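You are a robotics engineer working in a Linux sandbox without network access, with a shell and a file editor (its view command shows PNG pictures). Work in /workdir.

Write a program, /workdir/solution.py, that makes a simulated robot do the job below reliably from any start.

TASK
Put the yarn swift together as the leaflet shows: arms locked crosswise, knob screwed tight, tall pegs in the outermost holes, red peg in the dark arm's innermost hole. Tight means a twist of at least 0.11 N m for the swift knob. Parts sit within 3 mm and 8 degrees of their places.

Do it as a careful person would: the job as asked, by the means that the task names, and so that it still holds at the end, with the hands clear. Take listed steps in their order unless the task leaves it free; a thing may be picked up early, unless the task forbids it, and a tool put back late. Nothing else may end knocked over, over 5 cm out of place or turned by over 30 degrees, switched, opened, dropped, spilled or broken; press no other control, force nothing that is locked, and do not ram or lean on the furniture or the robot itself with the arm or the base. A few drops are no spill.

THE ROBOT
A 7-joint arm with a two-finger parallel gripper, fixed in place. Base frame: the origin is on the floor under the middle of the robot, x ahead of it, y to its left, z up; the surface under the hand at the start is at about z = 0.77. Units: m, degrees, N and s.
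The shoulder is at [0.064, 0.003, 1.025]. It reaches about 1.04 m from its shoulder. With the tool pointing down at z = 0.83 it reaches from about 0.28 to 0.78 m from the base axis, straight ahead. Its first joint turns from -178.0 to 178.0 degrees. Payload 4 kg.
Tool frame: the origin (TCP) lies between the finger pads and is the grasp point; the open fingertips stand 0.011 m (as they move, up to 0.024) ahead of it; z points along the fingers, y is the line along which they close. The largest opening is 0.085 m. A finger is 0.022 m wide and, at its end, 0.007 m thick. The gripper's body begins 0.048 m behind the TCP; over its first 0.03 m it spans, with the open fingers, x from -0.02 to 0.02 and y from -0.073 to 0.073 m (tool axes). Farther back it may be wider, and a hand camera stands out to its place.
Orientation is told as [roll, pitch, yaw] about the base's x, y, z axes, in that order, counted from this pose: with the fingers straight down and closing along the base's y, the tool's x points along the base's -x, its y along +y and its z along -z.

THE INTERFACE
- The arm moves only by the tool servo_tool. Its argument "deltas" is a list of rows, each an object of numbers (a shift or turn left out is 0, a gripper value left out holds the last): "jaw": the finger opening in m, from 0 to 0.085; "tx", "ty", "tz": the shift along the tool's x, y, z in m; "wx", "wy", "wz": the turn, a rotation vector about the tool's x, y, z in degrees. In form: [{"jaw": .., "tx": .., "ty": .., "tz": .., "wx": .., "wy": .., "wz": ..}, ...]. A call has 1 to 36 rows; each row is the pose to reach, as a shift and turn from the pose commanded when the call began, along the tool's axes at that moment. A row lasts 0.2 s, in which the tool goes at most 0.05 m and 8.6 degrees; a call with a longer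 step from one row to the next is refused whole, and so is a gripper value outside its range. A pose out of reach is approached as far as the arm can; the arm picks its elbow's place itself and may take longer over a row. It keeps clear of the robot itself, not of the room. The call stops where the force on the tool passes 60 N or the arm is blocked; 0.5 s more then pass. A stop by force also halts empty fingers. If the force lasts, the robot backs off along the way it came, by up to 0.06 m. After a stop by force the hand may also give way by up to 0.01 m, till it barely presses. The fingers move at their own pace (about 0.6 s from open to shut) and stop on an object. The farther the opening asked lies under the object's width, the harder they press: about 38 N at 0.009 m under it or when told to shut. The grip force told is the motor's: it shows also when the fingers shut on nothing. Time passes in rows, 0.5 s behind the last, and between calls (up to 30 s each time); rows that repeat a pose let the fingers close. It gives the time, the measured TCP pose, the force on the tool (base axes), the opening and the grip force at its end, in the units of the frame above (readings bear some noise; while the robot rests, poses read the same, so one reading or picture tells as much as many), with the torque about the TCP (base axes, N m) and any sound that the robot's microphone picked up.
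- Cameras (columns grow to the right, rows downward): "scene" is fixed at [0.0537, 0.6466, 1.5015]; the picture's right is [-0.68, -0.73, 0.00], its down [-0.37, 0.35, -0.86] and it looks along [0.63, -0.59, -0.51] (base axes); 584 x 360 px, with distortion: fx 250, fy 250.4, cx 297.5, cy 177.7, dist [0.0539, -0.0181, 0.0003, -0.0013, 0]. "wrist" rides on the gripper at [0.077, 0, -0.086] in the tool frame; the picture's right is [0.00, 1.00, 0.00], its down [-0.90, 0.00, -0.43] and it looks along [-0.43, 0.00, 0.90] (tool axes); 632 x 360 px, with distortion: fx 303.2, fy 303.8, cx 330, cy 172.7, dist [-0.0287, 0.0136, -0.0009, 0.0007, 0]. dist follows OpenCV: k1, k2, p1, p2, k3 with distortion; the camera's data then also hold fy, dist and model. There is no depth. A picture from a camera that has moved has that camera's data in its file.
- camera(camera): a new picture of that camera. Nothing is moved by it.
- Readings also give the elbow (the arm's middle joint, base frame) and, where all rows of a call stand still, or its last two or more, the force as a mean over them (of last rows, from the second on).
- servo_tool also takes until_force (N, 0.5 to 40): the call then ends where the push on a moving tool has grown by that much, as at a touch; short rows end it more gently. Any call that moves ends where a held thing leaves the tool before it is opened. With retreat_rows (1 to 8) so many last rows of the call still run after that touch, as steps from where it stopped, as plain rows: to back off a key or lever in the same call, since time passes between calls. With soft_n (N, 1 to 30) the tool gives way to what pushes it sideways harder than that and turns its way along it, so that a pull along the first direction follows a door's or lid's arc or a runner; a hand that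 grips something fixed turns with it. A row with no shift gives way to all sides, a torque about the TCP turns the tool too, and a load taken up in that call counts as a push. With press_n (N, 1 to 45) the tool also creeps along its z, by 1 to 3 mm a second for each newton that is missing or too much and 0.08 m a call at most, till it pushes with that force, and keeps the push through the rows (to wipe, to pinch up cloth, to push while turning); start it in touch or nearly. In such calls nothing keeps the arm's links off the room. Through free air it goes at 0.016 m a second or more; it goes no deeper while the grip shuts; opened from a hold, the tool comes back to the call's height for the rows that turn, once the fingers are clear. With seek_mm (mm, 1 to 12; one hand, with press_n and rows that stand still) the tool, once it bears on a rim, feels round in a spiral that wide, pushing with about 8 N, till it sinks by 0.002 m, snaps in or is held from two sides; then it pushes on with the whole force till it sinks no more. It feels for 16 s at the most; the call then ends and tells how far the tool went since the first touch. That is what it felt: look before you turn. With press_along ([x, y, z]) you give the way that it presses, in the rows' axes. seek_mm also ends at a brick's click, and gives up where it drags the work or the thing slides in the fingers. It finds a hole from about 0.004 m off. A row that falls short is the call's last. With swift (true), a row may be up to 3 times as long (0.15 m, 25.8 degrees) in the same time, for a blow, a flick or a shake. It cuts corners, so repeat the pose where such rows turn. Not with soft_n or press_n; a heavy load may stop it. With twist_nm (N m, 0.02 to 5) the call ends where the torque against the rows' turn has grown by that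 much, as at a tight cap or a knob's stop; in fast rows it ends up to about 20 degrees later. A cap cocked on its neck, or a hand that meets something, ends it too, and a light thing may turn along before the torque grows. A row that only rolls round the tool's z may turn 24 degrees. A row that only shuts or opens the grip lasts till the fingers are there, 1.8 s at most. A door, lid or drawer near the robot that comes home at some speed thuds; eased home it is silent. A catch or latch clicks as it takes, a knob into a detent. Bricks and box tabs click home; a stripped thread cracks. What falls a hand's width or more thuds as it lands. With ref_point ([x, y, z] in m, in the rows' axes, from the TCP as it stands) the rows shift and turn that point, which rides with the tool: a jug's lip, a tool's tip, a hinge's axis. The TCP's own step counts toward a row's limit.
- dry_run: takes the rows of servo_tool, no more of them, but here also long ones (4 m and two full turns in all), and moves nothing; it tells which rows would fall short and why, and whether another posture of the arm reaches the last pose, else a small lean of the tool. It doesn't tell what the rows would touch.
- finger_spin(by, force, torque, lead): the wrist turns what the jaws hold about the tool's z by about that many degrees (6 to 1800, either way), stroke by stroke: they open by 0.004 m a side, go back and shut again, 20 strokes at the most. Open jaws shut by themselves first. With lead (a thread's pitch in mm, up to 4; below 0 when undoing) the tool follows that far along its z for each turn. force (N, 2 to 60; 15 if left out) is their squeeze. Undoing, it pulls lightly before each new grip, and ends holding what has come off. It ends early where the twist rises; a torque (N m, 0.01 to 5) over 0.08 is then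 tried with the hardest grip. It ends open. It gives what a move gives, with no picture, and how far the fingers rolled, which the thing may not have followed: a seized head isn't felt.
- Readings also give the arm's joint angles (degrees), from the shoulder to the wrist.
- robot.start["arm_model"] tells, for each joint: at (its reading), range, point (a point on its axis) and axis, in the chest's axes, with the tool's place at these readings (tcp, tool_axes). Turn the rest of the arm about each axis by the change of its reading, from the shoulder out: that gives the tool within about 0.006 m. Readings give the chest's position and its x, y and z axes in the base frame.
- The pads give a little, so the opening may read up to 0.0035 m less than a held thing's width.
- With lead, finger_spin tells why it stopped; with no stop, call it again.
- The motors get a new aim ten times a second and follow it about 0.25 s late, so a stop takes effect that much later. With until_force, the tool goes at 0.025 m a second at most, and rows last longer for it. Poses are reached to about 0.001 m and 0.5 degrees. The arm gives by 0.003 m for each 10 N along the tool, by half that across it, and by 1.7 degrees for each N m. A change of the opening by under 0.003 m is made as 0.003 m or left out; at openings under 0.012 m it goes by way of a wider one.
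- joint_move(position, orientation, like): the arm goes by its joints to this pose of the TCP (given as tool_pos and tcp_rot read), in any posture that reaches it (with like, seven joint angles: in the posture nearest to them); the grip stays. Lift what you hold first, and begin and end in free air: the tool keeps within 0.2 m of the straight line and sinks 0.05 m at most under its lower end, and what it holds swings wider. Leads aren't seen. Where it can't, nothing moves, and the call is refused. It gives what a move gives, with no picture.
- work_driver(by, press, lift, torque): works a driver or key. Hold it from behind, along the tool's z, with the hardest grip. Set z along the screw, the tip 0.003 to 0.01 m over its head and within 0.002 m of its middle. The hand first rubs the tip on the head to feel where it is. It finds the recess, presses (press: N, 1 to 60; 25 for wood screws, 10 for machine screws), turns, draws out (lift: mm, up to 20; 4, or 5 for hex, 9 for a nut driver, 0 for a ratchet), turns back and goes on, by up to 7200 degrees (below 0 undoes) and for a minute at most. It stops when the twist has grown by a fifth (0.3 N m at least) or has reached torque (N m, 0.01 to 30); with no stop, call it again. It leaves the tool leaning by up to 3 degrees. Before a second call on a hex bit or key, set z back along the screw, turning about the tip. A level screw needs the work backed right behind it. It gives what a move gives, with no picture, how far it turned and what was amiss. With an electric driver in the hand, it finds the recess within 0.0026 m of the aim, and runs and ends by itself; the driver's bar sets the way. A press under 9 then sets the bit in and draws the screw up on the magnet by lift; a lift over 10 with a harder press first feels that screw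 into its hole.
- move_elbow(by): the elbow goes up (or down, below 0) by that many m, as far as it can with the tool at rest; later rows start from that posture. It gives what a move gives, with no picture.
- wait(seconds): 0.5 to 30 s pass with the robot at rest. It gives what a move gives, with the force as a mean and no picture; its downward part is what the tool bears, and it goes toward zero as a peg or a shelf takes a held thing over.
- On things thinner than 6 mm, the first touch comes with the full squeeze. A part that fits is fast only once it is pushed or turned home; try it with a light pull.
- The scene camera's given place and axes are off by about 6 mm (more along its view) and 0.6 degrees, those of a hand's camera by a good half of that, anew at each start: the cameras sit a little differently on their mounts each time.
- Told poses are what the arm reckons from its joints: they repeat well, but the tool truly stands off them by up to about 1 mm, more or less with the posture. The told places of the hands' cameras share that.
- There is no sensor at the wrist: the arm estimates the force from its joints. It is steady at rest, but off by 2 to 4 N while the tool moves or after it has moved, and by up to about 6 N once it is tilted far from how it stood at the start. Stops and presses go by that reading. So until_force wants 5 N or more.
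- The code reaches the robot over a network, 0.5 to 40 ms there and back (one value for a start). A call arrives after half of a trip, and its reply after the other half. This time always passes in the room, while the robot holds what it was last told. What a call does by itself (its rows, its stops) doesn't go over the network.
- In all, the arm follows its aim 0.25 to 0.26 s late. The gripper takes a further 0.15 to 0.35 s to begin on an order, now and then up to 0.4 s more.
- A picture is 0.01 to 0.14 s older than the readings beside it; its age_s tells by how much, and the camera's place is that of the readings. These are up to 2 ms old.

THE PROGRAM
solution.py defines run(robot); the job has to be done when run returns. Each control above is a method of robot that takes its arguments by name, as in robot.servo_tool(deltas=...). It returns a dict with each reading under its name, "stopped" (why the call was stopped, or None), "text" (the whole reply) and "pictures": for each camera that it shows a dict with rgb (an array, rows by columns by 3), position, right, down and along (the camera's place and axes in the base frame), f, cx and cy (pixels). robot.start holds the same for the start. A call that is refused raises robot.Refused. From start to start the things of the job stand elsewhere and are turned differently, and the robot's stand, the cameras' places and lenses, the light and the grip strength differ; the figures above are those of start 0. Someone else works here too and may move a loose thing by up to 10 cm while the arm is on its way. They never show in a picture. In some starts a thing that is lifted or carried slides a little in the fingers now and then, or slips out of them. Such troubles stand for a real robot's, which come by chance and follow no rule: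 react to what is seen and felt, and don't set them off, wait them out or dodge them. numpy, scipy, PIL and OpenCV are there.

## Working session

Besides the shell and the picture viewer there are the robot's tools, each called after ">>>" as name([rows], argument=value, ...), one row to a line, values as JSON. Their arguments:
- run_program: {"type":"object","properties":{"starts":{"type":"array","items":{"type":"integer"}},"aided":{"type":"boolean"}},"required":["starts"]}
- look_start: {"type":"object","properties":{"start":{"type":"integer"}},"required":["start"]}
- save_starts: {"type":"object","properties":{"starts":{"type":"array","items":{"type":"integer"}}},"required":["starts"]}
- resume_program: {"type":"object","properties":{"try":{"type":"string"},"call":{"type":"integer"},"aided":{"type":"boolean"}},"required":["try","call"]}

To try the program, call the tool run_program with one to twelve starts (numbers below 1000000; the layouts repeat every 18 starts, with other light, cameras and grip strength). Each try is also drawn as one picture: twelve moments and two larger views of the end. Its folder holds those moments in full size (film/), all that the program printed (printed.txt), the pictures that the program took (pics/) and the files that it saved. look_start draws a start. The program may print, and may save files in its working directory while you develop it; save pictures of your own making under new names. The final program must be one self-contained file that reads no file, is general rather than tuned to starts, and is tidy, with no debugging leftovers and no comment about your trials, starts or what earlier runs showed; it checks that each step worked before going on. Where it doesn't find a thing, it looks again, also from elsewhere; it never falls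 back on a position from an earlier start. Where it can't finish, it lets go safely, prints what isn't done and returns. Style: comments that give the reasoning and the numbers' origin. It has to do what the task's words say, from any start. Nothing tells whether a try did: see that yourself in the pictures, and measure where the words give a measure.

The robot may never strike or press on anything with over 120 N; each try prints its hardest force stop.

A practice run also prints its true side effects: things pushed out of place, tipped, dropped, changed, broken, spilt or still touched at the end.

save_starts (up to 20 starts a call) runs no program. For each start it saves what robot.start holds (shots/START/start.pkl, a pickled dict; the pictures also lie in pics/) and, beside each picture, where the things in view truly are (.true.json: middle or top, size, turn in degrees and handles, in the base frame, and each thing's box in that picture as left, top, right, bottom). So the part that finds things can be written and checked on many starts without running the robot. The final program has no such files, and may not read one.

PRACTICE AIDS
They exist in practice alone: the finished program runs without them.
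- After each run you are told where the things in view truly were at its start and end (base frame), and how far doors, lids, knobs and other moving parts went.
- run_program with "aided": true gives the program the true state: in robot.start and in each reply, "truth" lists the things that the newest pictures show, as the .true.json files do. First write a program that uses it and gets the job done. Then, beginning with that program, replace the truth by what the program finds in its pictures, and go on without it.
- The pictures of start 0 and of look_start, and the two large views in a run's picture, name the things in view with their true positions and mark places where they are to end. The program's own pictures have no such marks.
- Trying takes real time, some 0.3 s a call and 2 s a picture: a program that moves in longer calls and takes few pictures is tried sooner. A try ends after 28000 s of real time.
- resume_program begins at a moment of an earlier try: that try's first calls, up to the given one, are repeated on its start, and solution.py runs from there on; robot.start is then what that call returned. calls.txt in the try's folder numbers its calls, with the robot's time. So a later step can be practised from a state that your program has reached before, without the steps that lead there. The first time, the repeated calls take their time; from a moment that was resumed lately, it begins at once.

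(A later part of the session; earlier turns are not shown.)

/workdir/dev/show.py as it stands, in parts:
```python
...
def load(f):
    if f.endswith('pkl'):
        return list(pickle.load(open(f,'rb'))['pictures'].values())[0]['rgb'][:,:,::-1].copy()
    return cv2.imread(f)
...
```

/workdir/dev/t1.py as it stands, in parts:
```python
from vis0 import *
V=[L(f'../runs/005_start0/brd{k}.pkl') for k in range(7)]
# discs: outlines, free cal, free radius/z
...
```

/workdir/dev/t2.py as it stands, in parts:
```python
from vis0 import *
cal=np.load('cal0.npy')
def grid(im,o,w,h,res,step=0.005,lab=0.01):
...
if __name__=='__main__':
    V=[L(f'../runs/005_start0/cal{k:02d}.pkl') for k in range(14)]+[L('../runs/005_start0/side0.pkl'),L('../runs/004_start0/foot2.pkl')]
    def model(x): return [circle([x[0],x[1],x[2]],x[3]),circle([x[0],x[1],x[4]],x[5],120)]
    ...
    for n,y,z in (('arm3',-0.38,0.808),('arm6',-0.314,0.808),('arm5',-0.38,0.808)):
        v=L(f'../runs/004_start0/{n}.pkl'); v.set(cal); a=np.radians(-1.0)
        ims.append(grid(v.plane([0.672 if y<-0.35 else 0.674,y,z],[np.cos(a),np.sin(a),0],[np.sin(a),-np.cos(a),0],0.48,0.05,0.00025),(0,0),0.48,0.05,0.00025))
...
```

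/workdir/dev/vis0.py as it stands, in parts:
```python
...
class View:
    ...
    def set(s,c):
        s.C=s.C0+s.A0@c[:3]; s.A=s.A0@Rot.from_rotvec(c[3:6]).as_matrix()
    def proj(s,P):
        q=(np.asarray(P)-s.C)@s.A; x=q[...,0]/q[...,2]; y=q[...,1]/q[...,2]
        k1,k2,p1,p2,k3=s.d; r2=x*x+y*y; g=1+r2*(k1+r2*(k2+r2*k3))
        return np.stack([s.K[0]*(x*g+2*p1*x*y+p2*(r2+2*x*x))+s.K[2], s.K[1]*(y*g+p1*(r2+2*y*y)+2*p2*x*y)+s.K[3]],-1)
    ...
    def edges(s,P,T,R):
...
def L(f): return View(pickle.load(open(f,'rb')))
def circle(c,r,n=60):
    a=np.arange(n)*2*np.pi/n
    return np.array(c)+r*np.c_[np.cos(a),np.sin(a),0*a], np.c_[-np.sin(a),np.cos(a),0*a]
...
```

View /workdir/dev/v.png

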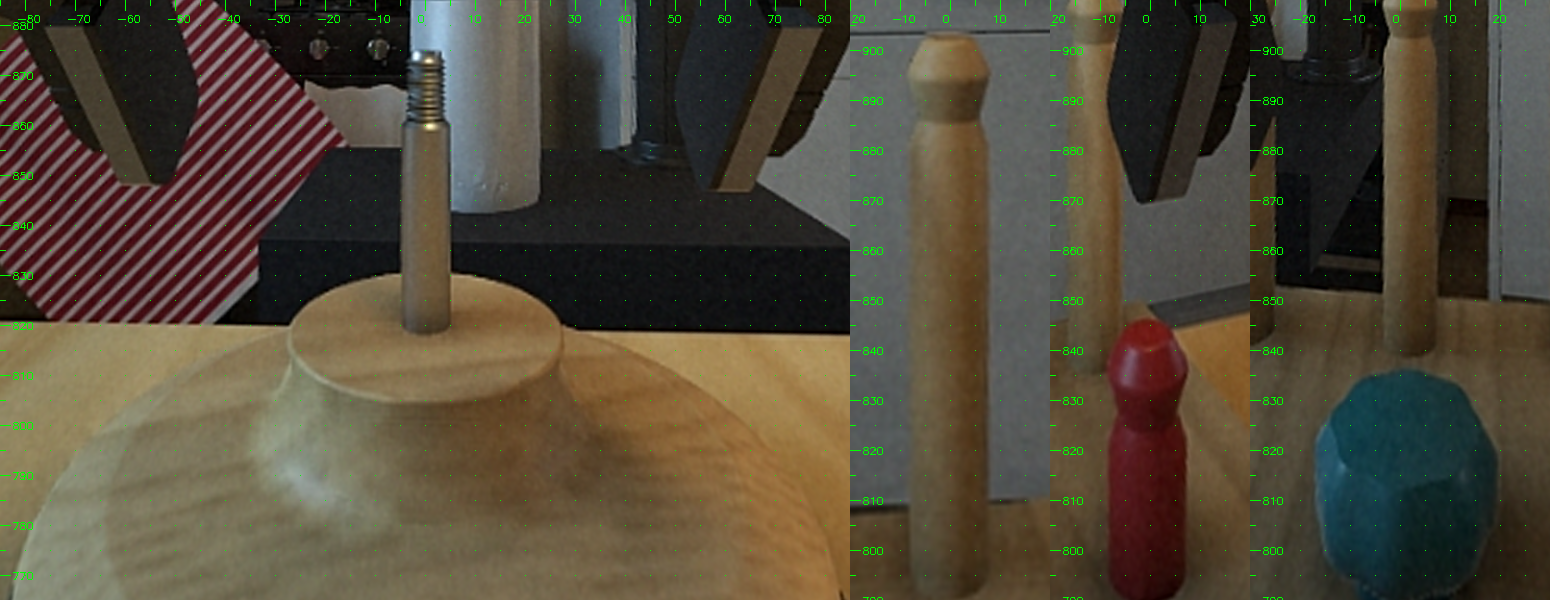

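View /workdir/dev/v2.png

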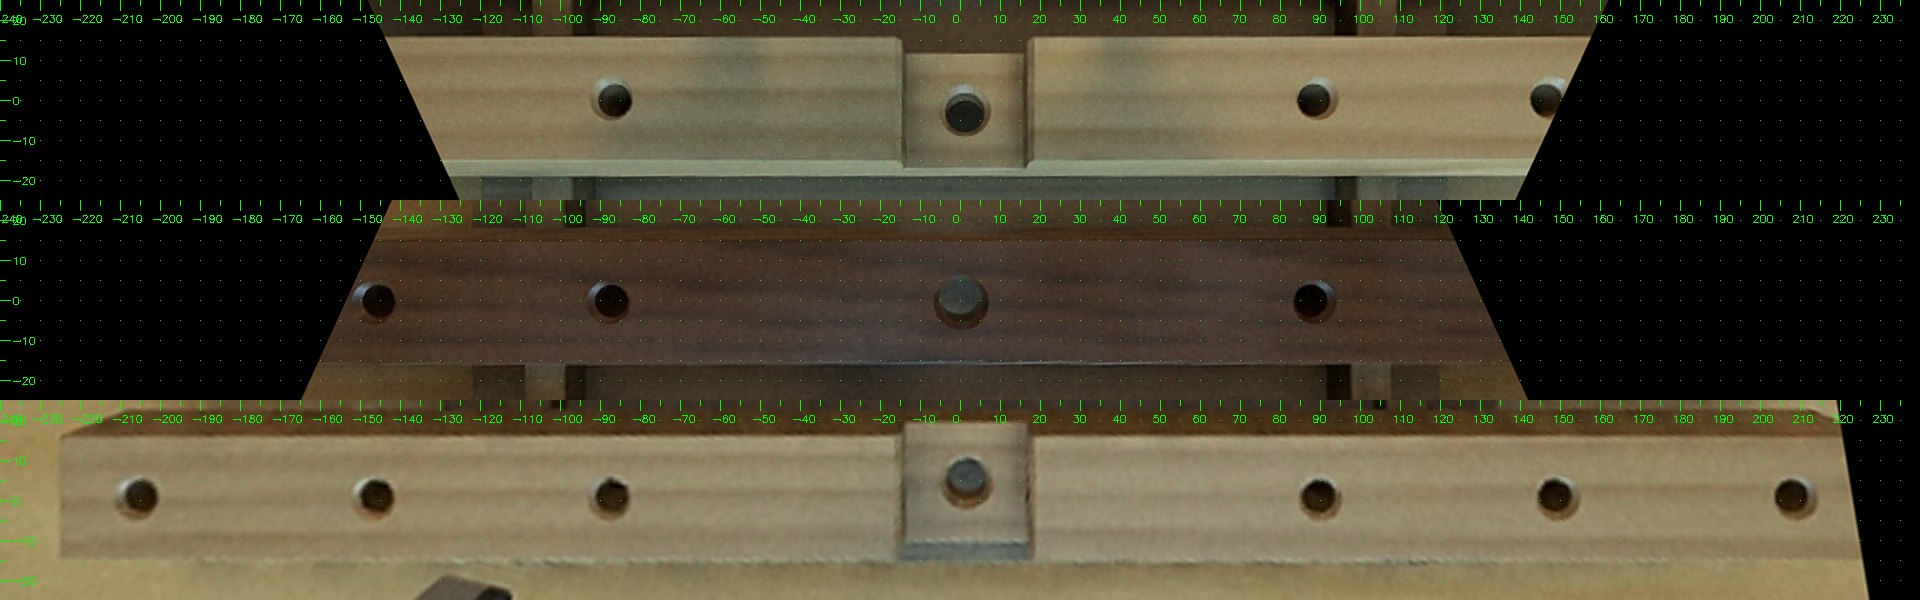

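```bash
cd /workdir/dev; cat > t3.py <<'E'
from vis0 import *
import sys
cal=np.load('cal0.npy')
VF=[L(f'../runs/005_start0/cal{k:02d}.pkl') for k in range(14)]+[L('../runs/005_start0/side0.pkl')]+[L(f'../runs/004_start0/{n}.pkl') for n in('foot0','foot1','foot2','foot3','all0','all1')]
VB=[L(f'../runs/005_start0/brd{k}.pkl') for k in range(7)]+[L(f'../runs/004_start0/board{k}.pkl') for k in range(5)]
VA=[L(f'../runs/004_start0/arm{k}.pkl') for k in range(7)]
def line(a,b,n):
    a=np.array(a);b=np.array(b); t=(np.arange(n)+.5)/n
    return a+t[:,None]*(b-a), np.tile((b-a)/np.linalg.norm(b-a),(n,1))
names='tx ty tz rx ry rz f cx cy k1 fx fy hubz hubr outz outr wx wy wz wr ax ay aa az h1 h2 h3 hr hw hl fy_'.split()
x=np.r_[cal,0,0,0,0, 0.4385,-0.0217,0.82,0.0268,0.79,0.0727, 0.5286,0.3108,0.806,0.0254, 0.673,-0.3795,-0.017,0.808,0.0885,0.1475,0.207,0.0042,0.0157,0.2265,0]
def mF(x,v): return [circle([x[10],x[11],x[12]],x[13]),circle([x[10],x[11],x[14]],x[15],120)]
def mB(x,v): return [circle(x[16:19],x[19])]
def mA(x,v):
    c=np.array([x[20],x[21],x[23]]); e=np.array([np.cos(x[22]),np.sin(x[22]),0]); n=np.array([-e[1],e[0],0])
    o=[circle(c+s*h*e-[0,0,0.001],x[27],24) for s in(-1,1) for h in x[24:27]]
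    o+=[line(c+s*x[28]*n+t*0.03*e,c+s*x[28]*n+t*0.22*e,20) for s in(-1,1) for t in(-1,1)]
    o+=[line(c+s*x[29]*e-0.012*n,c+s*x[29]*e+0.012*n,8) for s in(-1,1)]
    return o
S=[(v,mF) for v in VF]+[(v,mB) for v in VB]+[(v,mA) for v in VA]
for v,_ in S: v.K0=v.K; v.d0=np.array(v.d)
def setv(v,x):
    v.set(x[:6]); k=v.K0; v.K=(k[0]*(1+x[6]),k[1]*(1+x[6]+x[30]),k[2]+x[7]*300,k[3]+x[8]*300); v.d=v.d0+[x[9],0,0,0,0]
free=eval(sys.argv[1])
pri=np.array([0.004]*3+[0.006]*3+[0.03 if 'f' in free else 1e-6]+[0.02 if 'c' in free else 1e-6]*2+[0.05 if 'k' in free else 1e-6])
for R in (4,3,2,2,1.5,1.5):
    obs=[]
    for v,m in S:
        setv(v,x); P,T=map(np.vstack,zip(*m(x,v))); obs.append(v.edges(P,T,R))
    def res(x):
        out=[]
        for (v,m),(q,n,w) in zip(S,obs):
            setv(v,x); P,T=map(np.vstack,zip(*m(x,v))); out.append((((v.proj(P)-q)*n).sum(1)*w)[w>0])
        return np.r_[np.concatenate(out),x[:10]/pri,x[30]/(0.01 if 'a' in free else 1e-6)]
    s=least_squares(res,x,loss='cauchy',f_scale=R/5,x_scale=1e-3,max_nfev=15); x=s.x
print(free,round(s.cost,1),np.median(abs(s.fun)),' '.join(f'{n}={1000*a:.1f}' for n,a in zip(names,x)))
np.save('cal1.npy',x)
E
python3 t3.py "''"; python3 t3.py "'fcka'";  python3 t3.py "'fc'"; python3 t3.py "'f'"
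```

```text
 98.7 0.15130303677668827 tx=-3.0 ty=0.2 tz=-3.7 rx=-4.7 ry=-1.0 rz=-1.8 f=0.0 cx=-0.0 cy=0.0 k1=-0.0 fx=438.5 fy=-21.7 hubz=821.2 hubr=27.1 outz=791.2 outr=73.4 wx=529.0 wy=310.6 wz=806.6 wr=25.6 ax=673.0 ay=-379.9 aa=-14.8 az=809.2 h1=89.4 h2=149.2 h3=209.0 hr=4.1 hw=15.8 hl=228.8 fy_=0.0
fcka 94.2 0.14485512373959586 tx=-3.0 ty=-0.4 tz=-2.9 rx=-4.2 ry=-2.3 rz=-1.3 f=-5.0 cx=-1.3 cy=-1.8 k1=-1.6 fx=438.5 fy=-21.7 hubz=820.7 hubr=27.1 outz=790.7 outr=73.6 wx=529.1 wy=310.4 wz=806.2 wr=25.7 ax=673.1 ay=-380.0 aa=-15.3 az=808.5 h1=89.8 h2=149.9 h3=210.1 hr=4.1 hw=15.9 hl=230.1 fy_=3.4
fc 95.9 0.15067243743449119 tx=-3.1 ty=0.2 tz=-3.8 rx=-5.0 ry=-2.1 rz=-1.3 f=0.9 cx=-1.5 cy=0.5 k1=-0.0 fx=438.5 fy=-21.7 hubz=821.2 hubr=27.1 outz=791.2 outr=73.3 wx=528.9 wy=310.5 wz=806.6 wr=25.6 ax=673.0 ay=-379.9 aa=-15.4 az=809.2 h1=89.4 h2=149.1 h3=208.8 hr=4.1 hw=15.8 hl=228.7 fy_=0.0
f 97.8 0.15145609890446582 tx=-3.1 ty=0.2 tz=-3.9 rx=-4.5 ry=-1.0 rz=-2.0 f=1.1 cx=-0.0 cy=0.0 k1=-0.0 fx=438.5 fy=-21.7 hubz=821.2 hubr=27.1 outz=791.2 outr=73.3 wx=529.0 wy=310.6 wz=806.6 wr=25.6 ax=673.1 ay=-379.9 aa=-14.6 az=809.2 h1=89.4 h2=149.1 h3=208.9 hr=4.1 hw=15.8 hl=228.7 fy_=0.0
```

```bash
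cd /workdir
cat > dev/base.py <<'E'
import numpy as np, cv2, pickle
from scipy.spatial.transform import Rotation as Rot
R0=np.diag([-1.,1.,-1.])
def ori(r,p,y): return Rot.from_euler('xyz',[r,p,y],degrees=True).as_matrix()@R0
class Hand:
    def __init__(s,robot):
        s.robot=robot; s.take(robot.start); s.sync(); s.n=0
    def take(s,r):
        s.r=r; s.mp=np.array(r['tool_pos'],float); s.mR=ori(*r['tcp_rot']); return r
    def sync(s): s.p=s.mp.copy(); s.R=s.mR.copy()
    def go(s,p=None,R=None,jaw=None,step=0.04,turn=8.0,hold=1,**kw):
        p=s.p if p is None else np.array(p,float); R=s.R if R is None else R
        while True:
            d=s.R.T@(p-s.p); w=np.degrees(Rot.from_matrix(s.R.T@R).as_rotvec())
            n=max(1,int(np.ceil(max(np.linalg.norm(d)/step,np.linalg.norm(w)/turn))))
            m=min(n,36-hold)
            rows=[]
            for i in list(range(1,m+1))+[m]*hold:
                a=i/n; row=dict(zip(('tx','ty','tz','wx','wy','wz'),map(float,np.r_[d*a,w*a])))
                if jaw is not None: row['jaw']=jaw
                rows.append(row)
            r=s.take(s.robot.servo_tool(deltas=rows,**kw))
            s.p=s.p+s.R@d*m/n; s.R=s.R@Rot.from_rotvec(w*m/n,degrees=True).as_matrix()
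            if r['stopped'] or 'out of reach' in r['text']: s.sync(); return r
            if m==n: return r
    def say(s,tag):
        r=s.r; std=('time','tool_pos','tcp_rot','force','moment','gripper_w','grip_force','joint','elbow','chest','truth')
        print(tag,r['time'],r['tool_pos'],np.round((s.mp-s.p)*1000,1),r['tcp_rot'],'F',r['force'],'M',r['moment'],r['gripper_width'],r['grip_force'],r['stopped'],[l for l in r['text'].split('\n') if not l.startswith(std)])
    def pic(s,name,cam='wrist'):
        r=s.robot.camera(camera=cam)
        p=r['pictures'][cam]
        pickle.dump({**s.r,**r},open(f'{name}.pkl','wb'))
        return p
E
cat dev/base.py > solution.py; cat >> solution.py <<'E'
def run(robot):
    h=Hand(robot)
    r=h.go([0.45,0,1.12]);
    r=h.take(robot.joint_move(position=[0.45,0,1.12],orientation=[0,0,180],like=[0,15,0,85,0,80,0])); h.p=np.array([0.45,0,1.12]); h.R=ori(0,0,180)
    F=np.array([0.4385,-0.0217])
    def pick(name,c,z,R,op,up):
        h.go([*c,0.97],R,jaw=op); h.go([*c,z+0.04]); h.pic(name+'_0'); h.go([*c,z],step=0.02,until_force=10); h.say(name+' down')
        h.go(jaw=0.0,hold=3); h.say(name+' grip'); h.pic(name+'_1'); h.go([*c,up],step=0.02); h.say(name+' up'); h.pic(name+'_2')
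    def put(name,c,z0,z1,op):
        h.go([*c,z0],step=0.02); h.say(name+' hover'); h.pic(name+'_3')
        h.go([*c,z1],step=0.004,until_force=8); h.say(name+' put'); h.pic(name+'_4')
        h.go(jaw=op,hold=3); h.say(name+' open'); h.go([*c,0.93],step=0.02); h.pic(name+'_5')
    pick('disc',[0.5218,0.3975],0.8195,ori(0,0,180),0.07,0.95)
    h.go([*F,0.95]); put('disc',F,0.875+0.003+0.0235,0.820+0.0235-0.002,0.07)
    for name,c,a in (('light',[0.673,-0.380],45),('dark',[0.674,-0.314],-45)):
        e=np.array([np.cos(np.radians(-0.9)),np.sin(np.radians(-0.9))]); g=np.array(c)-0.04*e
        h.go([0.6,-0.3,0.93])
        h.go([*g,0.9],ori(0,0,179.1),jaw=0.048); h.pic(name+'_0'); h.go([*g,0.812],step=0.02,until_force=10); h.say(name+' down')
        h.go(jaw=0.0,hold=3); h.say(name+' grip'); h.pic(name+'_1'); h.go([*g,0.92],step=0.02); h.say(name+' up'); h.pic(name+'_2')
        h.go([0.42,-0.3,0.92]); e=np.array([np.cos(np.radians(a)),np.sin(np.radians(a))]); g=F-0.04*e
        h.go([*g,0.92],ori(0,0,180+a))
        put(name,g,0.875+0.003+0.022,0.832+0.022-0.002,0.048)
        h.go([*F,1.0],ori(0,0,180)); h.pic(name+'_6')
    pick('collar',[0.529,0.3105],0.8195,ori(0,0,180),0.07,0.95)
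    h.go([*F,0.95]); put('collar',F,0.875+0.003+0.0235,0.850+0.0235-0.002,0.07)
    pick('knob',[0.4528,0.3282],0.826,ori(0,0,162.5),0.055,0.95)
    h.go([*F,0.95],ori(0,0,270)); h.go([*F,0.875+0.033]); h.pic('knob_3')
    h.go([*F,0.86+0.03],step=0.003,until_force=6); h.say('knob touch'); h.pic('knob_4')
E
```

```text
(no output)
```

>>> run_program(starts=[0], aided=true)

```text
start 0: the program ran to its end; ended at 121 s after 85 calls; force stops 0; side effects: sw knob is still touched; picture: runs/006_start0/film.png
truly, at the start (base frame, m): swift foot middle [0.438, -0.022, 0.823], turned -76.0 degrees; brass bearing disc middle [0.521, 0.398, 0.802], turned -85.0 degrees; light swift arm middle [0.672, -0.38, 0.799], turned -1.0 degrees; dark swift arm middle [0.674, -0.314, 0.799], turned -1.0 degrees; white collar middle [0.528, 0.31, 0.801], turned -85.0 degrees; tall swift peg middle [0.376, 0.417, 0.842], turned -85.0 degrees; tall swift peg middle [0.38, 0.368, 0.842], turned -85.0 degrees; tall swift peg middle [0.384, 0.318, 0.842], turned -85.0 degrees; tall swift peg middle [0.388, 0.268, 0.842], turned -85.0 degrees; short red peg middle [0.445, 0.408, 0.812], turned -85.0 degrees; swift knob middle [0.452, 0.328, 0.811], turned -85.0 degrees; yarn swift leaflet middle [0.839, -0.001, 0.903], turned -99.0 degrees; peg board middle [0.47, 0.35, 0.783], turned -85.0 degrees
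truly, at the end (base frame, m): swift foot middle [0.438, -0.022, 0.823], turned -76.0 degrees; brass bearing disc middle [0.438, -0.022, 0.826], turned -85.0 degrees; light swift arm middle [0.439, -0.022, 0.841], turned 45.0 degrees; dark swift arm middle [0.439, -0.022, 0.841], turned -45.0 degrees; white collar middle [0.438, -0.022, 0.855], turned -85.0 degrees; tall swift peg middle [0.376, 0.417, 0.842], turned -85.0 degrees; tall swift peg middle [0.38, 0.368, 0.842], turned -85.0 degrees; tall swift peg middle [0.384, 0.318, 0.842], turned -85.0 degrees; tall swift peg middle [0.388, 0.268, 0.842], turned -85.0 degrees; short red peg middle [0.445, 0.408, 0.812], turned -85.0 degrees; swift knob middle [0.438, -0.022, 0.884], turned 21.0 degrees; peg board middle [0.47, 0.35, 0.783], turned -85.0 degrees; yarn swift leaflet middle [0.839, -0.001, 0.903], turned -99.0 degrees; arm rest board middle [0.673, -0.347, 0.78], turned -91.0 degrees
0.6338, -0.3138, 0.8119] [-0.2 -0.4 -0.1] [-0.1, -0.1, 179.0] F [-0.6, 3.6, 0.6] M [-0.52, 0.0, 0.04] 0.0319 37.3 None ['mean force: [-0.92, 2.68, 0.94]']
dark up 69.9 [0.6339, -0.3136, 0.9204] [-0.1 -0.2  0.4] [-0.1, -0.2, 179.1] F [0.2, -0.2, -1.1] M [0.04, 0.01, 0.07] 0.0319 37.4 None []
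dark hover 75.2 [0.4101, 0.0068, 0.8996] [-0.1  0.2 -0.4] [0.1, -0.1, 135.3] F [0.7, 0.9, -1.2] M [-0.13, 0.05, 0.13] 0.0319 37.8 None []
dark put 78.6 [0.4101, 0.0065, 0.8537] [-0.1 -0.1  1.7] [0.0, 0.1, 135.2] F [-0.5, 1.3, 3.2] M [-0.3, -0.07, 0.01] 0.0319 37.9 None []
dark open 81.1 [0.4101, 0.0065, 0.8538] [-0.1 -0.1  1.8] [0.1, 0.0, 135.2] F [0.7, 1.7, 0.6] M [-0.31, -0.03, 0.04] 0.0485 0.1 None ['mean force: [0.63, 1.59, 0.64]']
collar down 90.7 [0.5287, 0.3098, 0.8192] [-0.3 -0.7 -0.3] [-0.2, -0.1, -179.9] F [0.9, 0.7, -0.4] M [-0.2, 0.09, 0.22] 0.0705 0.0 None []
collar grip 92.7 [0.5287, 0.3098, 0.8194] [-0.3 -0.7 -0.1] [-0.2, -0.1, -179.9] F [0.9, 0.7, -0.5] M [-0.22, 0.08, 0.26] 0.0517 37.8 None ['mean force: [0.89, 0.65, -0.36]']
collar up 94.8 [0.5286, 0.31, 0.9499] [-0.4 -0.5 -0.1] [-0.2, -0.1, -179.9] F [0.5, 0.9, 0.4] M [-0.09, 0.03, 0.08] 0.0517 38.0 None []
collar hover 98.6 [0.4381, -0.0222, 0.9016] [-0.4 -0.5  0.1] [0.1, 0.0, -180.0] F [-0.5, 1.8, 0.4] M [-0.36, -0.17, 0.18] 0.0517 37.8 None []
collar put 101.0 [0.4387, -0.022, 0.8735] [ 0.2 -0.3  2. ] [-0.1, 0.0, -179.9] F [0.2, 1.8, 5.2] M [-0.18, 0.2, 0.19] 0.0517 37.8 None []
collar open 103.1 [0.4387, -0.022, 0.8736] [ 0.2 -0.3  2.1] [0.1, 0.0, -180.0] F [1.2, 1.8, 0.6] M [-0.29, 0.13, 0.2] 0.0709 0.0 None ['mean force: [1.19, 1.77, 0.63]']
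knob down 110.7 [0.4527, 0.3285, 0.8254] [-0.1  0.3 -0.6] [0.0, 0.1, 162.5] F [-0.9, 2.3, 0.6] M [-0.35, -0.2, 0.02] 0.0557 0.0 None []
knob grip 112.6 [0.4526, 0.3284, 0.8257] [-0.2  0.2 -0.3] [0.0, 0.1, 162.5] F [-0.5, 1.8, 0.5] M [-0.23, -0.08, 0.06] 0.0352 37.8 None ['mean force: [-0.62, 1.99, 0.6]']
knob up 114.8 [0.4524, 0.3278, 0.9499] [-0.4 -0.4 -0.1] [0.0, 0.1, 162.5] F [-0.7, 0.7, 1.3] M [-0.15, -0.23, 0.04] 0.0352 38.2 None []
knob touch 121.0 [0.4378, -0.0211, 0.8984] [0. 0. 0.] [-0.2, 0.0, -90.2] F [-1.5, 3.1, 1.5] M [-0.04, 0.07, 0.22] 0.0352 37.4 stopped in row 5: the force on the tool changed by as much as was asked; the commanded pose now lies on the row's line, as far along as the tool got ["stopped in row 5: the force on the tool changed by as much as was asked; the commanded pose now lies on the row's line, as far along as the tool got"]
```

```bash
cd /workdir; head -22 runs/006_start0/printed.txt | cut -c1-330;  python3 dev/show.py runs/006_start0/{disc_2,disc_3,disc_5,light_2,light_3,light_4,dark_3,dark_4,dark_6,collar_4,knob_2,knob_4}.pkl -s 1 -c 3
```

```text
disc down 15.6 [0.5218, 0.3975, 0.8193] [ 0.   0.  -0.2] [0.0, -0.1, -179.9] F [-0.7, 1.9, 2.1] M [-0.19, -0.2, 0.06] 0.0699 0.0 None []
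disc grip 18.0 [0.5217, 0.3975, 0.8194] [-0.1  0.  -0.1] [0.1, -0.1, -179.9] F [-0.2, 1.6, 2.0] M [-0.27, -0.16, 0.0] 0.0517 38.0 None ['mean force: [-0.37, 1.79, 2.09]']
disc up 20.1 [0.5216, 0.3975, 0.9501] [-0.2  0.   0.1] [0.1, -0.1, -179.9] F [1.2, 1.2, -1.5] M [-0.14, 0.18, 0.01] 0.0517 38.0 None []
disc hover 24.4 [0.4386, -0.0213, 0.9012] [ 0.1  0.4 -0.3] [0.1, -0.1, -179.8] F [-0.6, 1.5, -0.6] M [-0.36, -0.26, 0.01] 0.0517 37.6 None []
disc put 28.3 [0.4389, -0.0219, 0.8432] [ 0.4 -0.2  1.7] [0.1, -0.1, -179.9] F [-0.5, 1.0, 4.4] M [-0.21, 0.04, 0.09] 0.0517 37.5 None []
disc open 30.4 [0.4388, -0.0219, 0.8434] [ 0.3 -0.2  1.9] [0.1, -0.2, -179.9] F [0.8, 1.3, 1.5] M [-0.25, -0.06, 0.06] 0.0705 0.1 None ['mean force: [0.71, 1.3, 1.19]']
light down 40.2 [0.6325, -0.3795, 0.8121] [-0.5 -0.1  0.1] [0.1, 0.0, 179.1] F [0.7, 1.1, 1.7] M [-0.17, 0.06, 0.14] 0.0485 0.1 None []
light grip 41.9 [0.6327, -0.3795, 0.8122] [-0.3 -0.1  0.2] [0.1, 0.1, 179.1] F [1.7, 0.9, 1.6] M [-0.14, 0.07, 0.05] 0.0319 37.5 None ['mean force: [0.78, 1.05, 1.67]']
light up 43.9 [0.633, -0.3788, 0.9195] [-0.   0.6 -0.5] [0.1, -0.1, 179.1] F [-2.3, 1.2, -1.4] M [-0.28, -0.34, 0.15] 0.0319 37.7 None []
light hover 49.2 [0.4106, -0.05, 0.8998] [ 0.4 -0.  -0.2] [-0.1, 0.1, -135.1] F [-0.9, 0.7, -0.7] M [-0.15, -0.19, 0.21] 0.0319 37.3 None []
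light put 52.5 [0.4101, -0.0504, 0.8542] [-0.1 -0.4  2.2] [0.1, 0.3, -135.0] F [-0.2, 2.6, 4.9] M [-0.41, 0.21, 0.2] 0.0319 38.0 None []
light open 54.9 [0.4101, -0.0505, 0.8542] [-0.1 -0.5  2.2] [0.0, 0.2, -135.1] F [1.3, 2.3, 0.4] M [-0.41, 0.21, 0.17] 0.0485 0.1 None ['mean force: [1.31, 2.38, 0.41]']
dark down 66.2 [0.6337, -0.3139, 0.8116] [-0.3 -0.5 -0.4] [-0.1, -0.2, 179.0] F [-0.7, 2.1, 0.7] M [-0.35, -0.15, 0.12] 0.0485 0.1 None []
dark grip 67.9 [0.6338, -0.3138, 0.8119] [-0.2 -0.4 -0.1] [-0.1, -0.1, 179.0] F [-0.6, 3.6, 0.6] M [-0.52, 0.0, 0.04] 0.0319 37.3 None ['mean force: [-0.92, 2.68, 0.94]']
dark up 69.9 [0.6339, -0.3136, 0.9204] [-0.1 -0.2  0.4] [-0.1, -0.2, 179.1] F [0.2, -0.2, -1.1] M [0.04, 0.01, 0.07] 0.0319 37.4 None []
dark hover 75.2 [0.4101, 0.0068, 0.8996] [-0.1  0.2 -0.4] [0.1, -0.1, 135.3] F [0.7, 0.9, -1.2] M [-0.13, 0.05, 0.13] 0.0319 37.8 None []
dark put 78.6 [0.4101, 0.0065, 0.8537] [-0.1 -0.1  1.7] [0.0, 0.1, 135.2] F [-0.5, 1.3, 3.2] M [-0.3, -0.07, 0.01] 0.0319 37.9 None []
dark open 81.1 [0.4101, 0.0065, 0.8538] [-0.1 -0.1  1.8] [0.1, 0.0, 135.2] F [0.7, 1.7, 0.6] M [-0.31, -0.03, 0.04] 0.0485 0.1 None ['mean force: [0.63, 1.59, 0.64]']
collar down 90.7 [0.5287, 0.3098, 0.8192] [-0.3 -0.7 -0.3] [-0.2, -0.1, -179.9] F [0.9, 0.7, -0.4] M [-0.2, 0.09, 0.22] 0.0705 0.0 None []
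collar grip 92.7 [0.5287, 0.3098, 0.8194] [-0.3 -0.7 -0.1] [-0.2, -0.1, -179.9] F [0.9, 0.7, -0.5] M [-0.22, 0.08, 0.26] 0.0517 37.8 None ['mean force: [0.89, 0.65, -0.36]']
collar up 94.8 [0.5286, 0.31, 0.9499] [-0.4 -0.5 -0.1] [-0.2, -0.1, -179.9] F [0.5, 0.9, 0.4] M [-0.09, 0.03, 0.08] 0.0517 38.0 None []
collar hover 98.6 [0.4381, -0.0222, 0.9016] [-0.4 -0.5  0.1] [0.1, 0.0, -180.0] F [-0.5, 1.8, 0.4] M [-0.36, -0.17, 0.18] 0.0517 37.8 None []
```

View /workdir/dev/v.png

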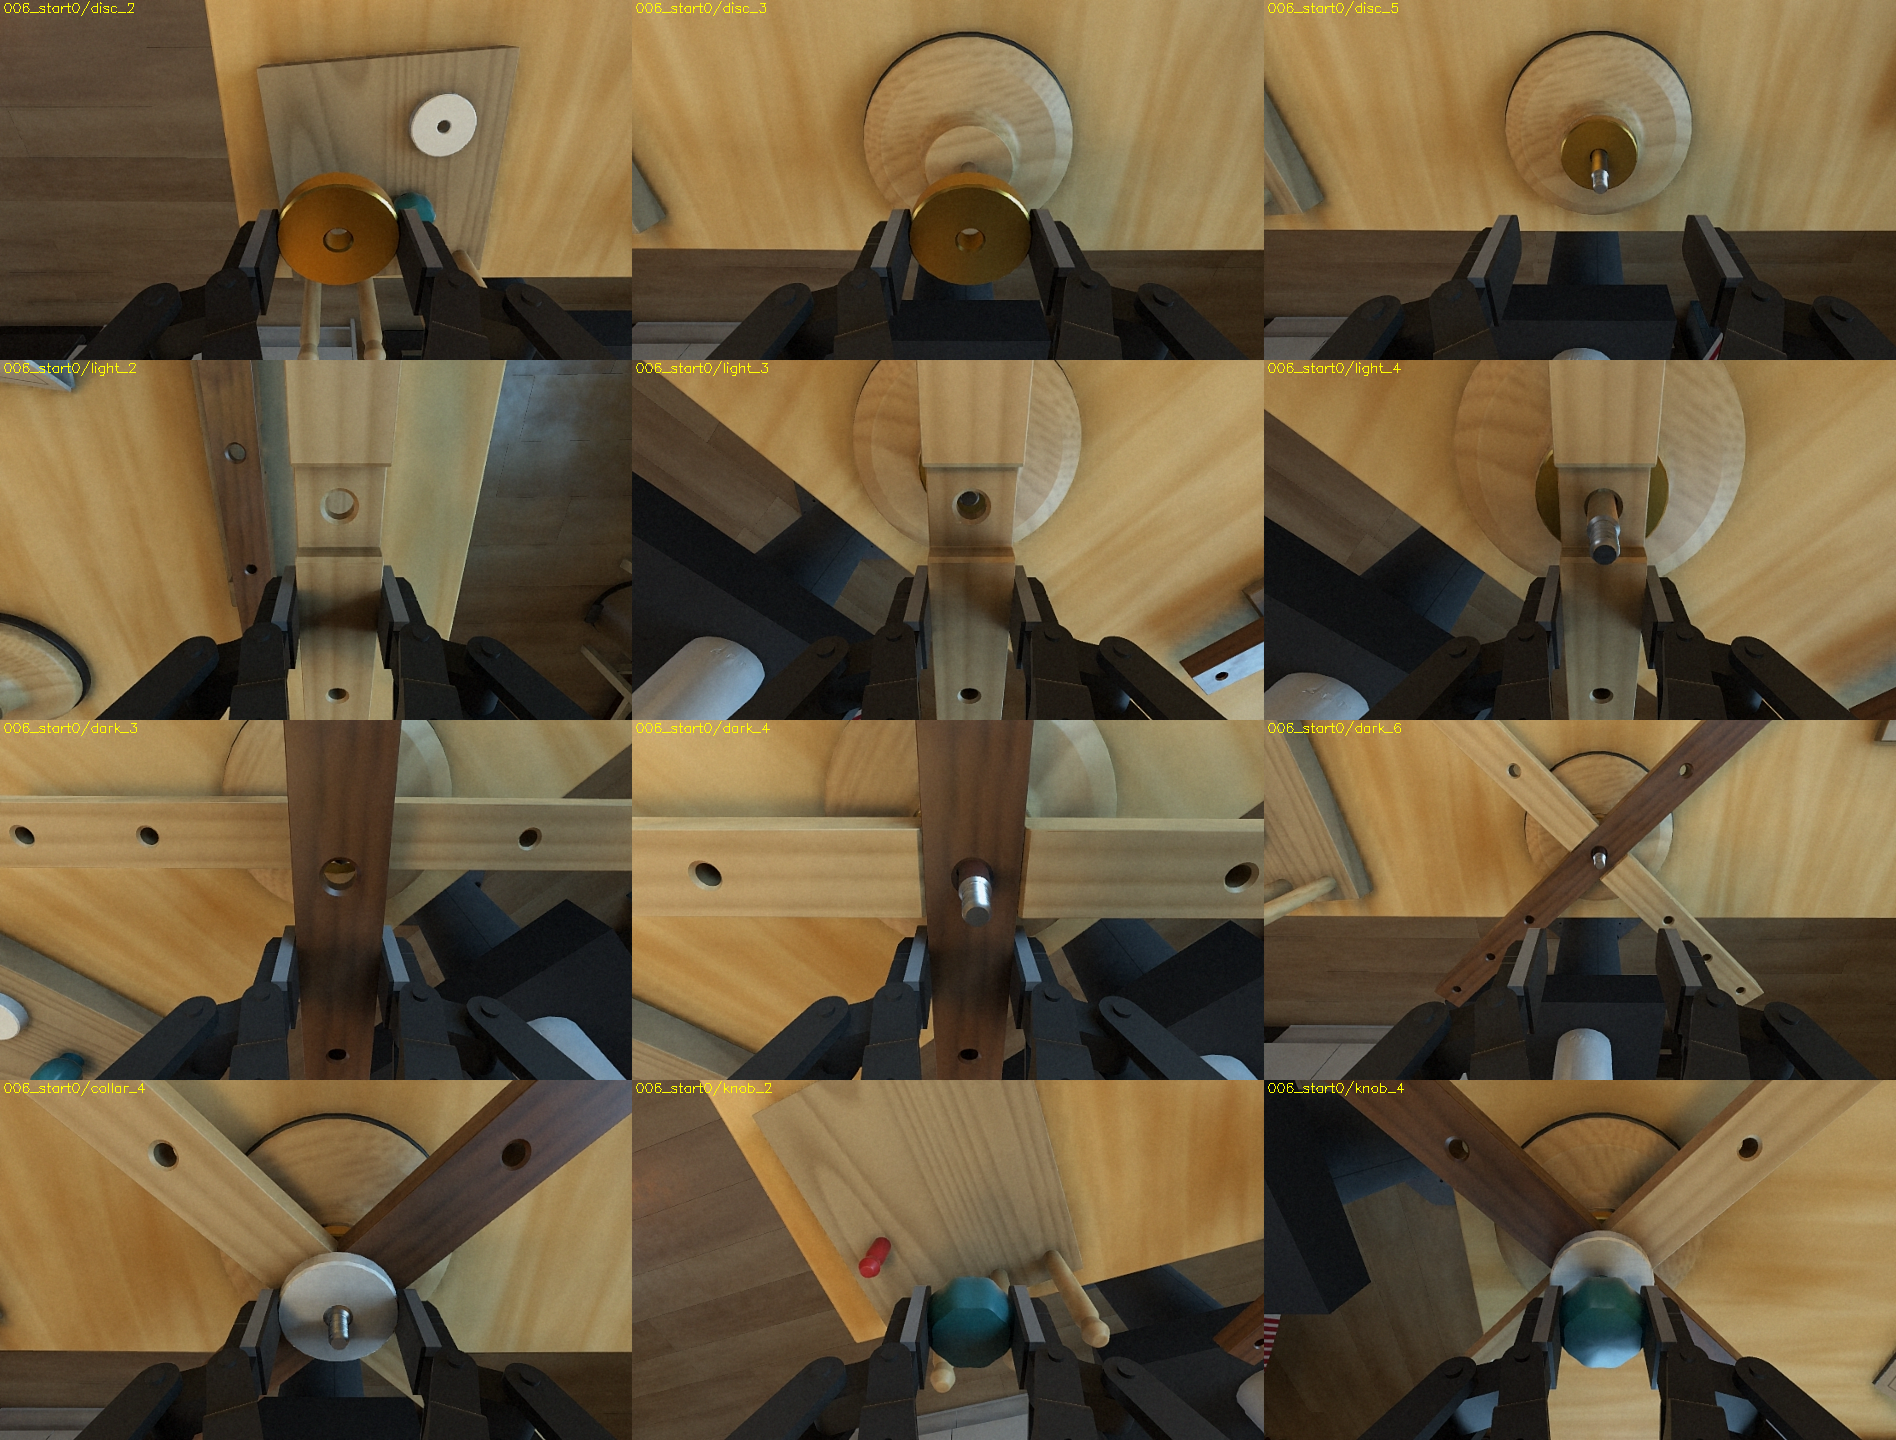

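```bash
cd /workdir; cat dev/base.py > solution.py; cat >> solution.py <<'E'
def run(robot):
    h=Hand(robot)
    h.say('s')
    p=h.p.copy()
    for y in (210,150,90,30):
        h.go(h.p,ori(0,0,y),turn=12,press_n=4); h.sync(); h.say(f'turn {y}')
    h.pic('k0')
    h.go(jaw=0.046,hold=2); h.say('open'); h.pic('k1')
    h.go(h.p,ori(0,0,180),turn=20); h.say('back')
    for i in range(4):
        r=h.take(robot.finger_spin(by=360,force=15,torque=0.16,lead=2.0)); h.sync(); h.say('spin'); h.pic(f'k{i+2}')
E
```

```text
(no output)
```

>>> resume_program(try="runs/006_start0", call=84, aided=true)

```text
start 0: the program ran to its end; ended at 258 s after 16 calls; force stops 0; side effects: none; picture: runs/007_start0/film.png
truly, at the start (base frame, m): swift foot middle [0.438, -0.022, 0.823], turned -76.0 degrees; brass bearing disc middle [0.521, 0.398, 0.802], turned -85.0 degrees; light swift arm middle [0.672, -0.38, 0.799], turned -1.0 degrees; dark swift arm middle [0.674, -0.314, 0.799], turned -1.0 degrees; white collar middle [0.528, 0.31, 0.801], turned -85.0 degrees; tall swift peg middle [0.376, 0.417, 0.842], turned -85.0 degrees; tall swift peg middle [0.38, 0.368, 0.842], turned -85.0 degrees; tall swift peg middle [0.384, 0.318, 0.842], turned -85.0 degrees; tall swift peg middle [0.388, 0.268, 0.842], turned -85.0 degrees; short red peg middle [0.445, 0.408, 0.812], turned -85.0 degrees; swift knob middle [0.452, 0.328, 0.811], turned -85.0 degrees; yarn swift leaflet middle [0.839, -0.001, 0.903], turned -99.0 degrees; peg board middle [0.47, 0.35, 0.783], turned -85.0 degrees
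truly, at the end (base frame, m): swift foot middle [0.438, -0.022, 0.823], turned -76.0 degrees; brass bearing disc middle [0.438, -0.022, 0.826], turned -85.0 degrees; light swift arm middle [0.439, -0.022, 0.841], turned 45.0 degrees; dark swift arm middle [0.439, -0.022, 0.841], turned -45.0 degrees; white collar middle [0.438, -0.022, 0.855], turned -85.0 degrees; tall swift peg middle [0.376, 0.417, 0.842], turned -85.0 degrees; tall swift peg middle [0.38, 0.368, 0.842], turned -85.0 degrees; tall swift peg middle [0.384, 0.318, 0.842], turned -85.0 degrees; tall swift peg middle [0.388, 0.268, 0.842], turned -85.0 degrees; short red peg middle [0.445, 0.408, 0.812], turned -85.0 degrees; swift knob middle [0.438, -0.022, 0.879], turned 144.0 degrees; peg board middle [0.47, 0.35, 0.783], turned -85.0 degrees; yarn swift leaflet middle [0.839, -0.001, 0.903], turned -99.0 degrees; arm rest board middle [0.673, -0.347, 0.78], turned -91.0 degrees
s 121.0 [0.4378, -0.021, 0.8986] [0. 0. 0.] [-0.2, 0.0, -90.2] F [-1.5, 3.1, 1.5] M [-0.04, 0.07, 0.22] 0.0352 37.5 stopped in row 5: the force on the tool changed by as much as was asked; the commanded pose now lies on the row's line, as far along as the tool got ["stopped in row 5: the force on the tool changed by as much as was asked; the commanded pose now lies on the row's line, as far along as the tool got"]
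turn 210 123.3 [0.4384, -0.0216, 0.8981] [0. 0. 0.] [-0.1, 0.2, -149.6] F [-2.2, 2.6, 2.9] M [-0.29, -0.12, 0.06] 0.0352 38.1 None []
turn 150 125.5 [0.4387, -0.0224, 0.8979] [0. 0. 0.] [-0.1, 0.2, 149.6] F [-0.1, -0.7, 4.1] M [-0.17, -0.33, 0.07] 0.0352 37.3 None []
turn 90 127.8 [0.4377, -0.023, 0.8979] [0. 0. 0.] [0.0, 0.3, 90.1] F [-2.6, 0.3, 3.4] M [-0.3, -0.3, 0.08] 0.0352 37.9 None []
turn 30 130.1 [0.4372, -0.0224, 0.8978] [0. 0. 0.] [-0.1, 0.2, 30.1] F [-3.4, -0.4, 3.6] M [-0.16, -0.23, 0.11] 0.0352 37.9 None []
open 131.6 [0.4384, -0.0219, 0.8975] [ 1.2  0.5 -0.3] [-0.1, 0.3, 30.1] F [-1.0, 0.6, 1.7] M [-0.15, -0.2, 0.11] 0.0467 0.0 None ['mean force: [-1.77, 0.18, 2.33]']
back 134.2 [0.4389, -0.0218, 0.8976] [ 1.7  0.6 -0.2] [-0.3, 0.2, 179.9] F [0.4, 1.3, 0.2] M [-0.12, -0.03, 0.2] 0.0467 0.0 None []
spin 159.1 [0.4383, -0.0224, 0.8964] [0. 0. 0.] [0.2, 0.0, 0.1] F [-1.0, 0.1, 0.5] M [0.03, -0.27, 0.13] 0.0536 0.1 None ['mean force: [-1.19, 0.03, 0.44]', 'fingers rolled: 360.0', 'strokes: 3']
spin 191.6 [0.4382, -0.022, 0.8958] [0. 0. 0.] [0.4, -0.2, -0.1] F [-0.6, 0.7, 0.8] M [-0.16, 0.02, 0.04] 0.0536 0.0 None ['mean force: [-0.59, 0.55, 0.71]', 'fingers rolled: 360.0', 'strokes: 3']
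spin 225.1 [0.4375, -0.0221, 0.895] [0. 0. 0.] [0.3, 0.2, 0.4] F [1.4, 0.0, 1.3] M [0.03, 0.18, 0.11] 0.0536 0.1 None ['mean force: [1.17, 0.0, 1.2]', 'fingers rolled: 360.0', 'strokes: 3']
spin 257.8 [0.4371, -0.0215, 0.8945] [0. 0. 0.] [0.4, -0.1, 0.0] F [0.4, 1.3, -0.8] M [-0.11, 0.08, 0.05] 0.0536 0.1 None ['mean force: [0.25, 0.89, -0.81]', 'fingers rolled: 360.0', 'strokes: 3']
```

```bash
cd /workdir; tail -3 runs/007_start0/calls.txt; cat dev/base.py > solution.py; cat >> solution.py <<'E'
def run(robot):
    h=Hand(robot)
    h.go([0.4385,-0.0217,0.8935],ori(0,0,90),turn=20); h.go(R=ori(0,0,180),turn=20)
    for i in range(3):
        r=h.take(robot.finger_spin(by=1200,force=15,torque=0.16,lead=1.25)); h.sync(); h.say('spin'); print(r.keys()); h.pic(f'k{i+2}')
        if r['fingers rolled']<1190: break
    h.go([0.4385,-0.0217,0.8925],ori(0,0,180),turn=20,jaw=0.05); h.go(jaw=0.0,hold=3); h.say('grip')
    for y in range(178,160,-2):
        h.go(R=ori(0,0,y),hold=2); h.say(f'y{y}')
    h.go(jaw=0.05,hold=3); h.say('open')
    h.go([0.4385,-0.0217,1.0],ori(0,0,180)); h.pic('top')
E
```

```text
98 225.1 s camera
99 257.8 s finger_spin
100 257.8 s camera
```

>>> resume_program(try="runs/007_start0", call=99, aided=true)

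```text
start 0: the program ran to its end; ended at 323 s after 18 calls; force stops 0; side effects: none; picture: runs/008_start0/film.png
truly, at the start (base frame, m): swift foot middle [0.438, -0.022, 0.823], turned -76.0 degrees; brass bearing disc middle [0.521, 0.398, 0.802], turned -85.0 degrees; light swift arm middle [0.672, -0.38, 0.799], turned -1.0 degrees; dark swift arm middle [0.674, -0.314, 0.799], turned -1.0 degrees; white collar middle [0.528, 0.31, 0.801], turned -85.0 degrees; tall swift peg middle [0.376, 0.417, 0.842], turned -85.0 degrees; tall swift peg middle [0.38, 0.368, 0.842], turned -85.0 degrees; tall swift peg middle [0.384, 0.318, 0.842], turned -85.0 degrees; tall swift peg middle [0.388, 0.268, 0.842], turned -85.0 degrees; short red peg middle [0.445, 0.408, 0.812], turned -85.0 degrees; swift knob middle [0.452, 0.328, 0.811], turned -85.0 degrees; yarn swift leaflet middle [0.839, -0.001, 0.903], turned -99.0 degrees; peg board middle [0.47, 0.35, 0.783], turned -85.0 degrees
truly, at the end (base frame, m): swift foot middle [0.438, -0.022, 0.823], turned -76.0 degrees; brass bearing disc middle [0.438, -0.022, 0.826], turned -86.0 degrees; light swift arm middle [0.438, -0.022, 0.841], turned 45.0 degrees; dark swift arm middle [0.438, -0.022, 0.841], turned -45.0 degrees; white collar middle [0.438, -0.022, 0.855], turned -86.0 degrees; tall swift peg middle [0.376, 0.417, 0.842], turned -85.0 degrees; tall swift peg middle [0.38, 0.368, 0.842], turned -85.0 degrees; tall swift peg middle [0.384, 0.318, 0.842], turned -85.0 degrees; tall swift peg middle [0.388, 0.268, 0.842], turned -85.0 degrees; short red peg middle [0.445, 0.408, 0.812], turned -85.0 degrees; swift knob middle [0.438, -0.022, 0.877], turned 21.0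 degrees; yarn swift leaflet middle [0.839, -0.001, 0.903], turned -99.0 degrees; peg board middle [0.47, 0.35, 0.783], turned -85.0 degrees
spin 307.0 [0.4374, -0.0218, 0.892] [0. 0. 0.] [0.5, 0.0, 121.3] F [0.2, -0.5, 2.3] M [0.03, -0.07, 0.03] 0.0528 0.1 the twist at the wrist rose to the torque asked for ['mean force: [0.22, -0.29, 2.24]', 'fingers rolled: 474.0', 'strokes: 5', 'stopped: the twist at the wrist rose to the torque asked for']
dict_keys(['stopped', 'text', 'time', 'tool_pos', 'tcp_rot', 'force', 'mean force', 'moment', 'gripper_width', 'grip_force', 'joint angles', 'elbow', 'chest position', 'chest axes', 'fingers rolled', 'strokes', 'truth', 'pictures'])
grip 310.2 [0.4387, -0.022, 0.8929] [ 0.2 -0.3  0.4] [0.1, -0.1, 179.7] F [-0.3, 0.4, 1.1] M [-0.1, -0.1, -0.02] 0.0355 37.6 None ['mean force: [-0.28, 0.2, 0.9]']
y178 311.3 [0.4387, -0.022, 0.8928] [ 0.2 -0.3  0.3] [0.0, 0.0, 178.0] F [0.2, 0.4, 1.0] M [-0.21, -0.07, 0.23] 0.0355 37.6 None ['mean force: [0.18, 0.11, 1.06]']
y176 312.4 [0.4387, -0.022, 0.8928] [ 0.2 -0.3  0.3] [0.1, 0.0, 176.3] F [0.1, 0.2, 0.9] M [-0.03, -0.13, 0.3] 0.0355 38.1 None ['mean force: [0.15, 0.18, 0.95]']
y174 313.5 [0.4387, -0.022, 0.8928] [ 0.2 -0.3  0.3] [0.1, 0.0, 174.5] F [0.4, -0.4, 1.2] M [0.0, -0.03, 0.41] 0.0355 37.2 None ['mean force: [0.41, -0.41, 1.19]']
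y172 314.6 [0.4388, -0.0224, 0.8928] [ 0.3 -0.7  0.3] [0.1, 0.0, 172.6] F [0.7, -1.0, 0.5] M [0.02, 0.04, 0.36] 0.0355 37.7 None ['mean force: [0.62, -1.06, 0.62]']
y170 315.7 [0.4386, -0.0224, 0.8928] [ 0.1 -0.7  0.3] [0.1, 0.0, 170.8] F [-0.5, -2.6, 1.7] M [-0.06, 0.15, 0.42] 0.0355 38.0 None ['mean force: [-0.29, -2.54, 1.52]']
y168 316.9 [0.4388, -0.0225, 0.8928] [ 0.3 -0.8  0.3] [-0.1, 0.2, 168.5] F [1.7, -0.7, 0.8] M [-0.04, 0.1, 0.57] 0.0355 37.8 None ['mean force: [1.66, -0.97, 0.82]']
y166 318.0 [0.4384, -0.0224, 0.8928] [-0.1 -0.7  0.3] [0.0, 0.2, 166.7] F [-0.2, -3.1, 1.1] M [0.04, 0.14, 0.45] 0.0355 37.4 None ['mean force: [0.26, -3.04, 0.95]']
y164 319.1 [0.4389, -0.0225, 0.8927] [ 0.4 -0.8  0.2] [0.0, 0.2, 164.8] F [-0.3, -3.3, 0.9] M [0.04, -0.17, 0.61] 0.0355 38.4 None ['mean force: [-0.25, -3.28, 1.01]']
y162 320.2 [0.4384, -0.0223, 0.8927] [-0.1 -0.6  0.2] [0.0, 0.0, 162.5] F [-1.1, -3.1, 1.7] M [0.01, -0.01, 0.54] 0.0355 37.5 None ['mean force: [-0.92, -3.24, 1.87]']
open 321.9 [0.4385, -0.0217, 0.8928] [0.  0.  0.3] [-0.1, 0.0, 161.7] F [-0.7, 0.7, 1.4] M [-0.18, -0.2, 0.02] 0.0507 0.1 None ['mean force: [-0.73, -0.05, 1.4]']
```

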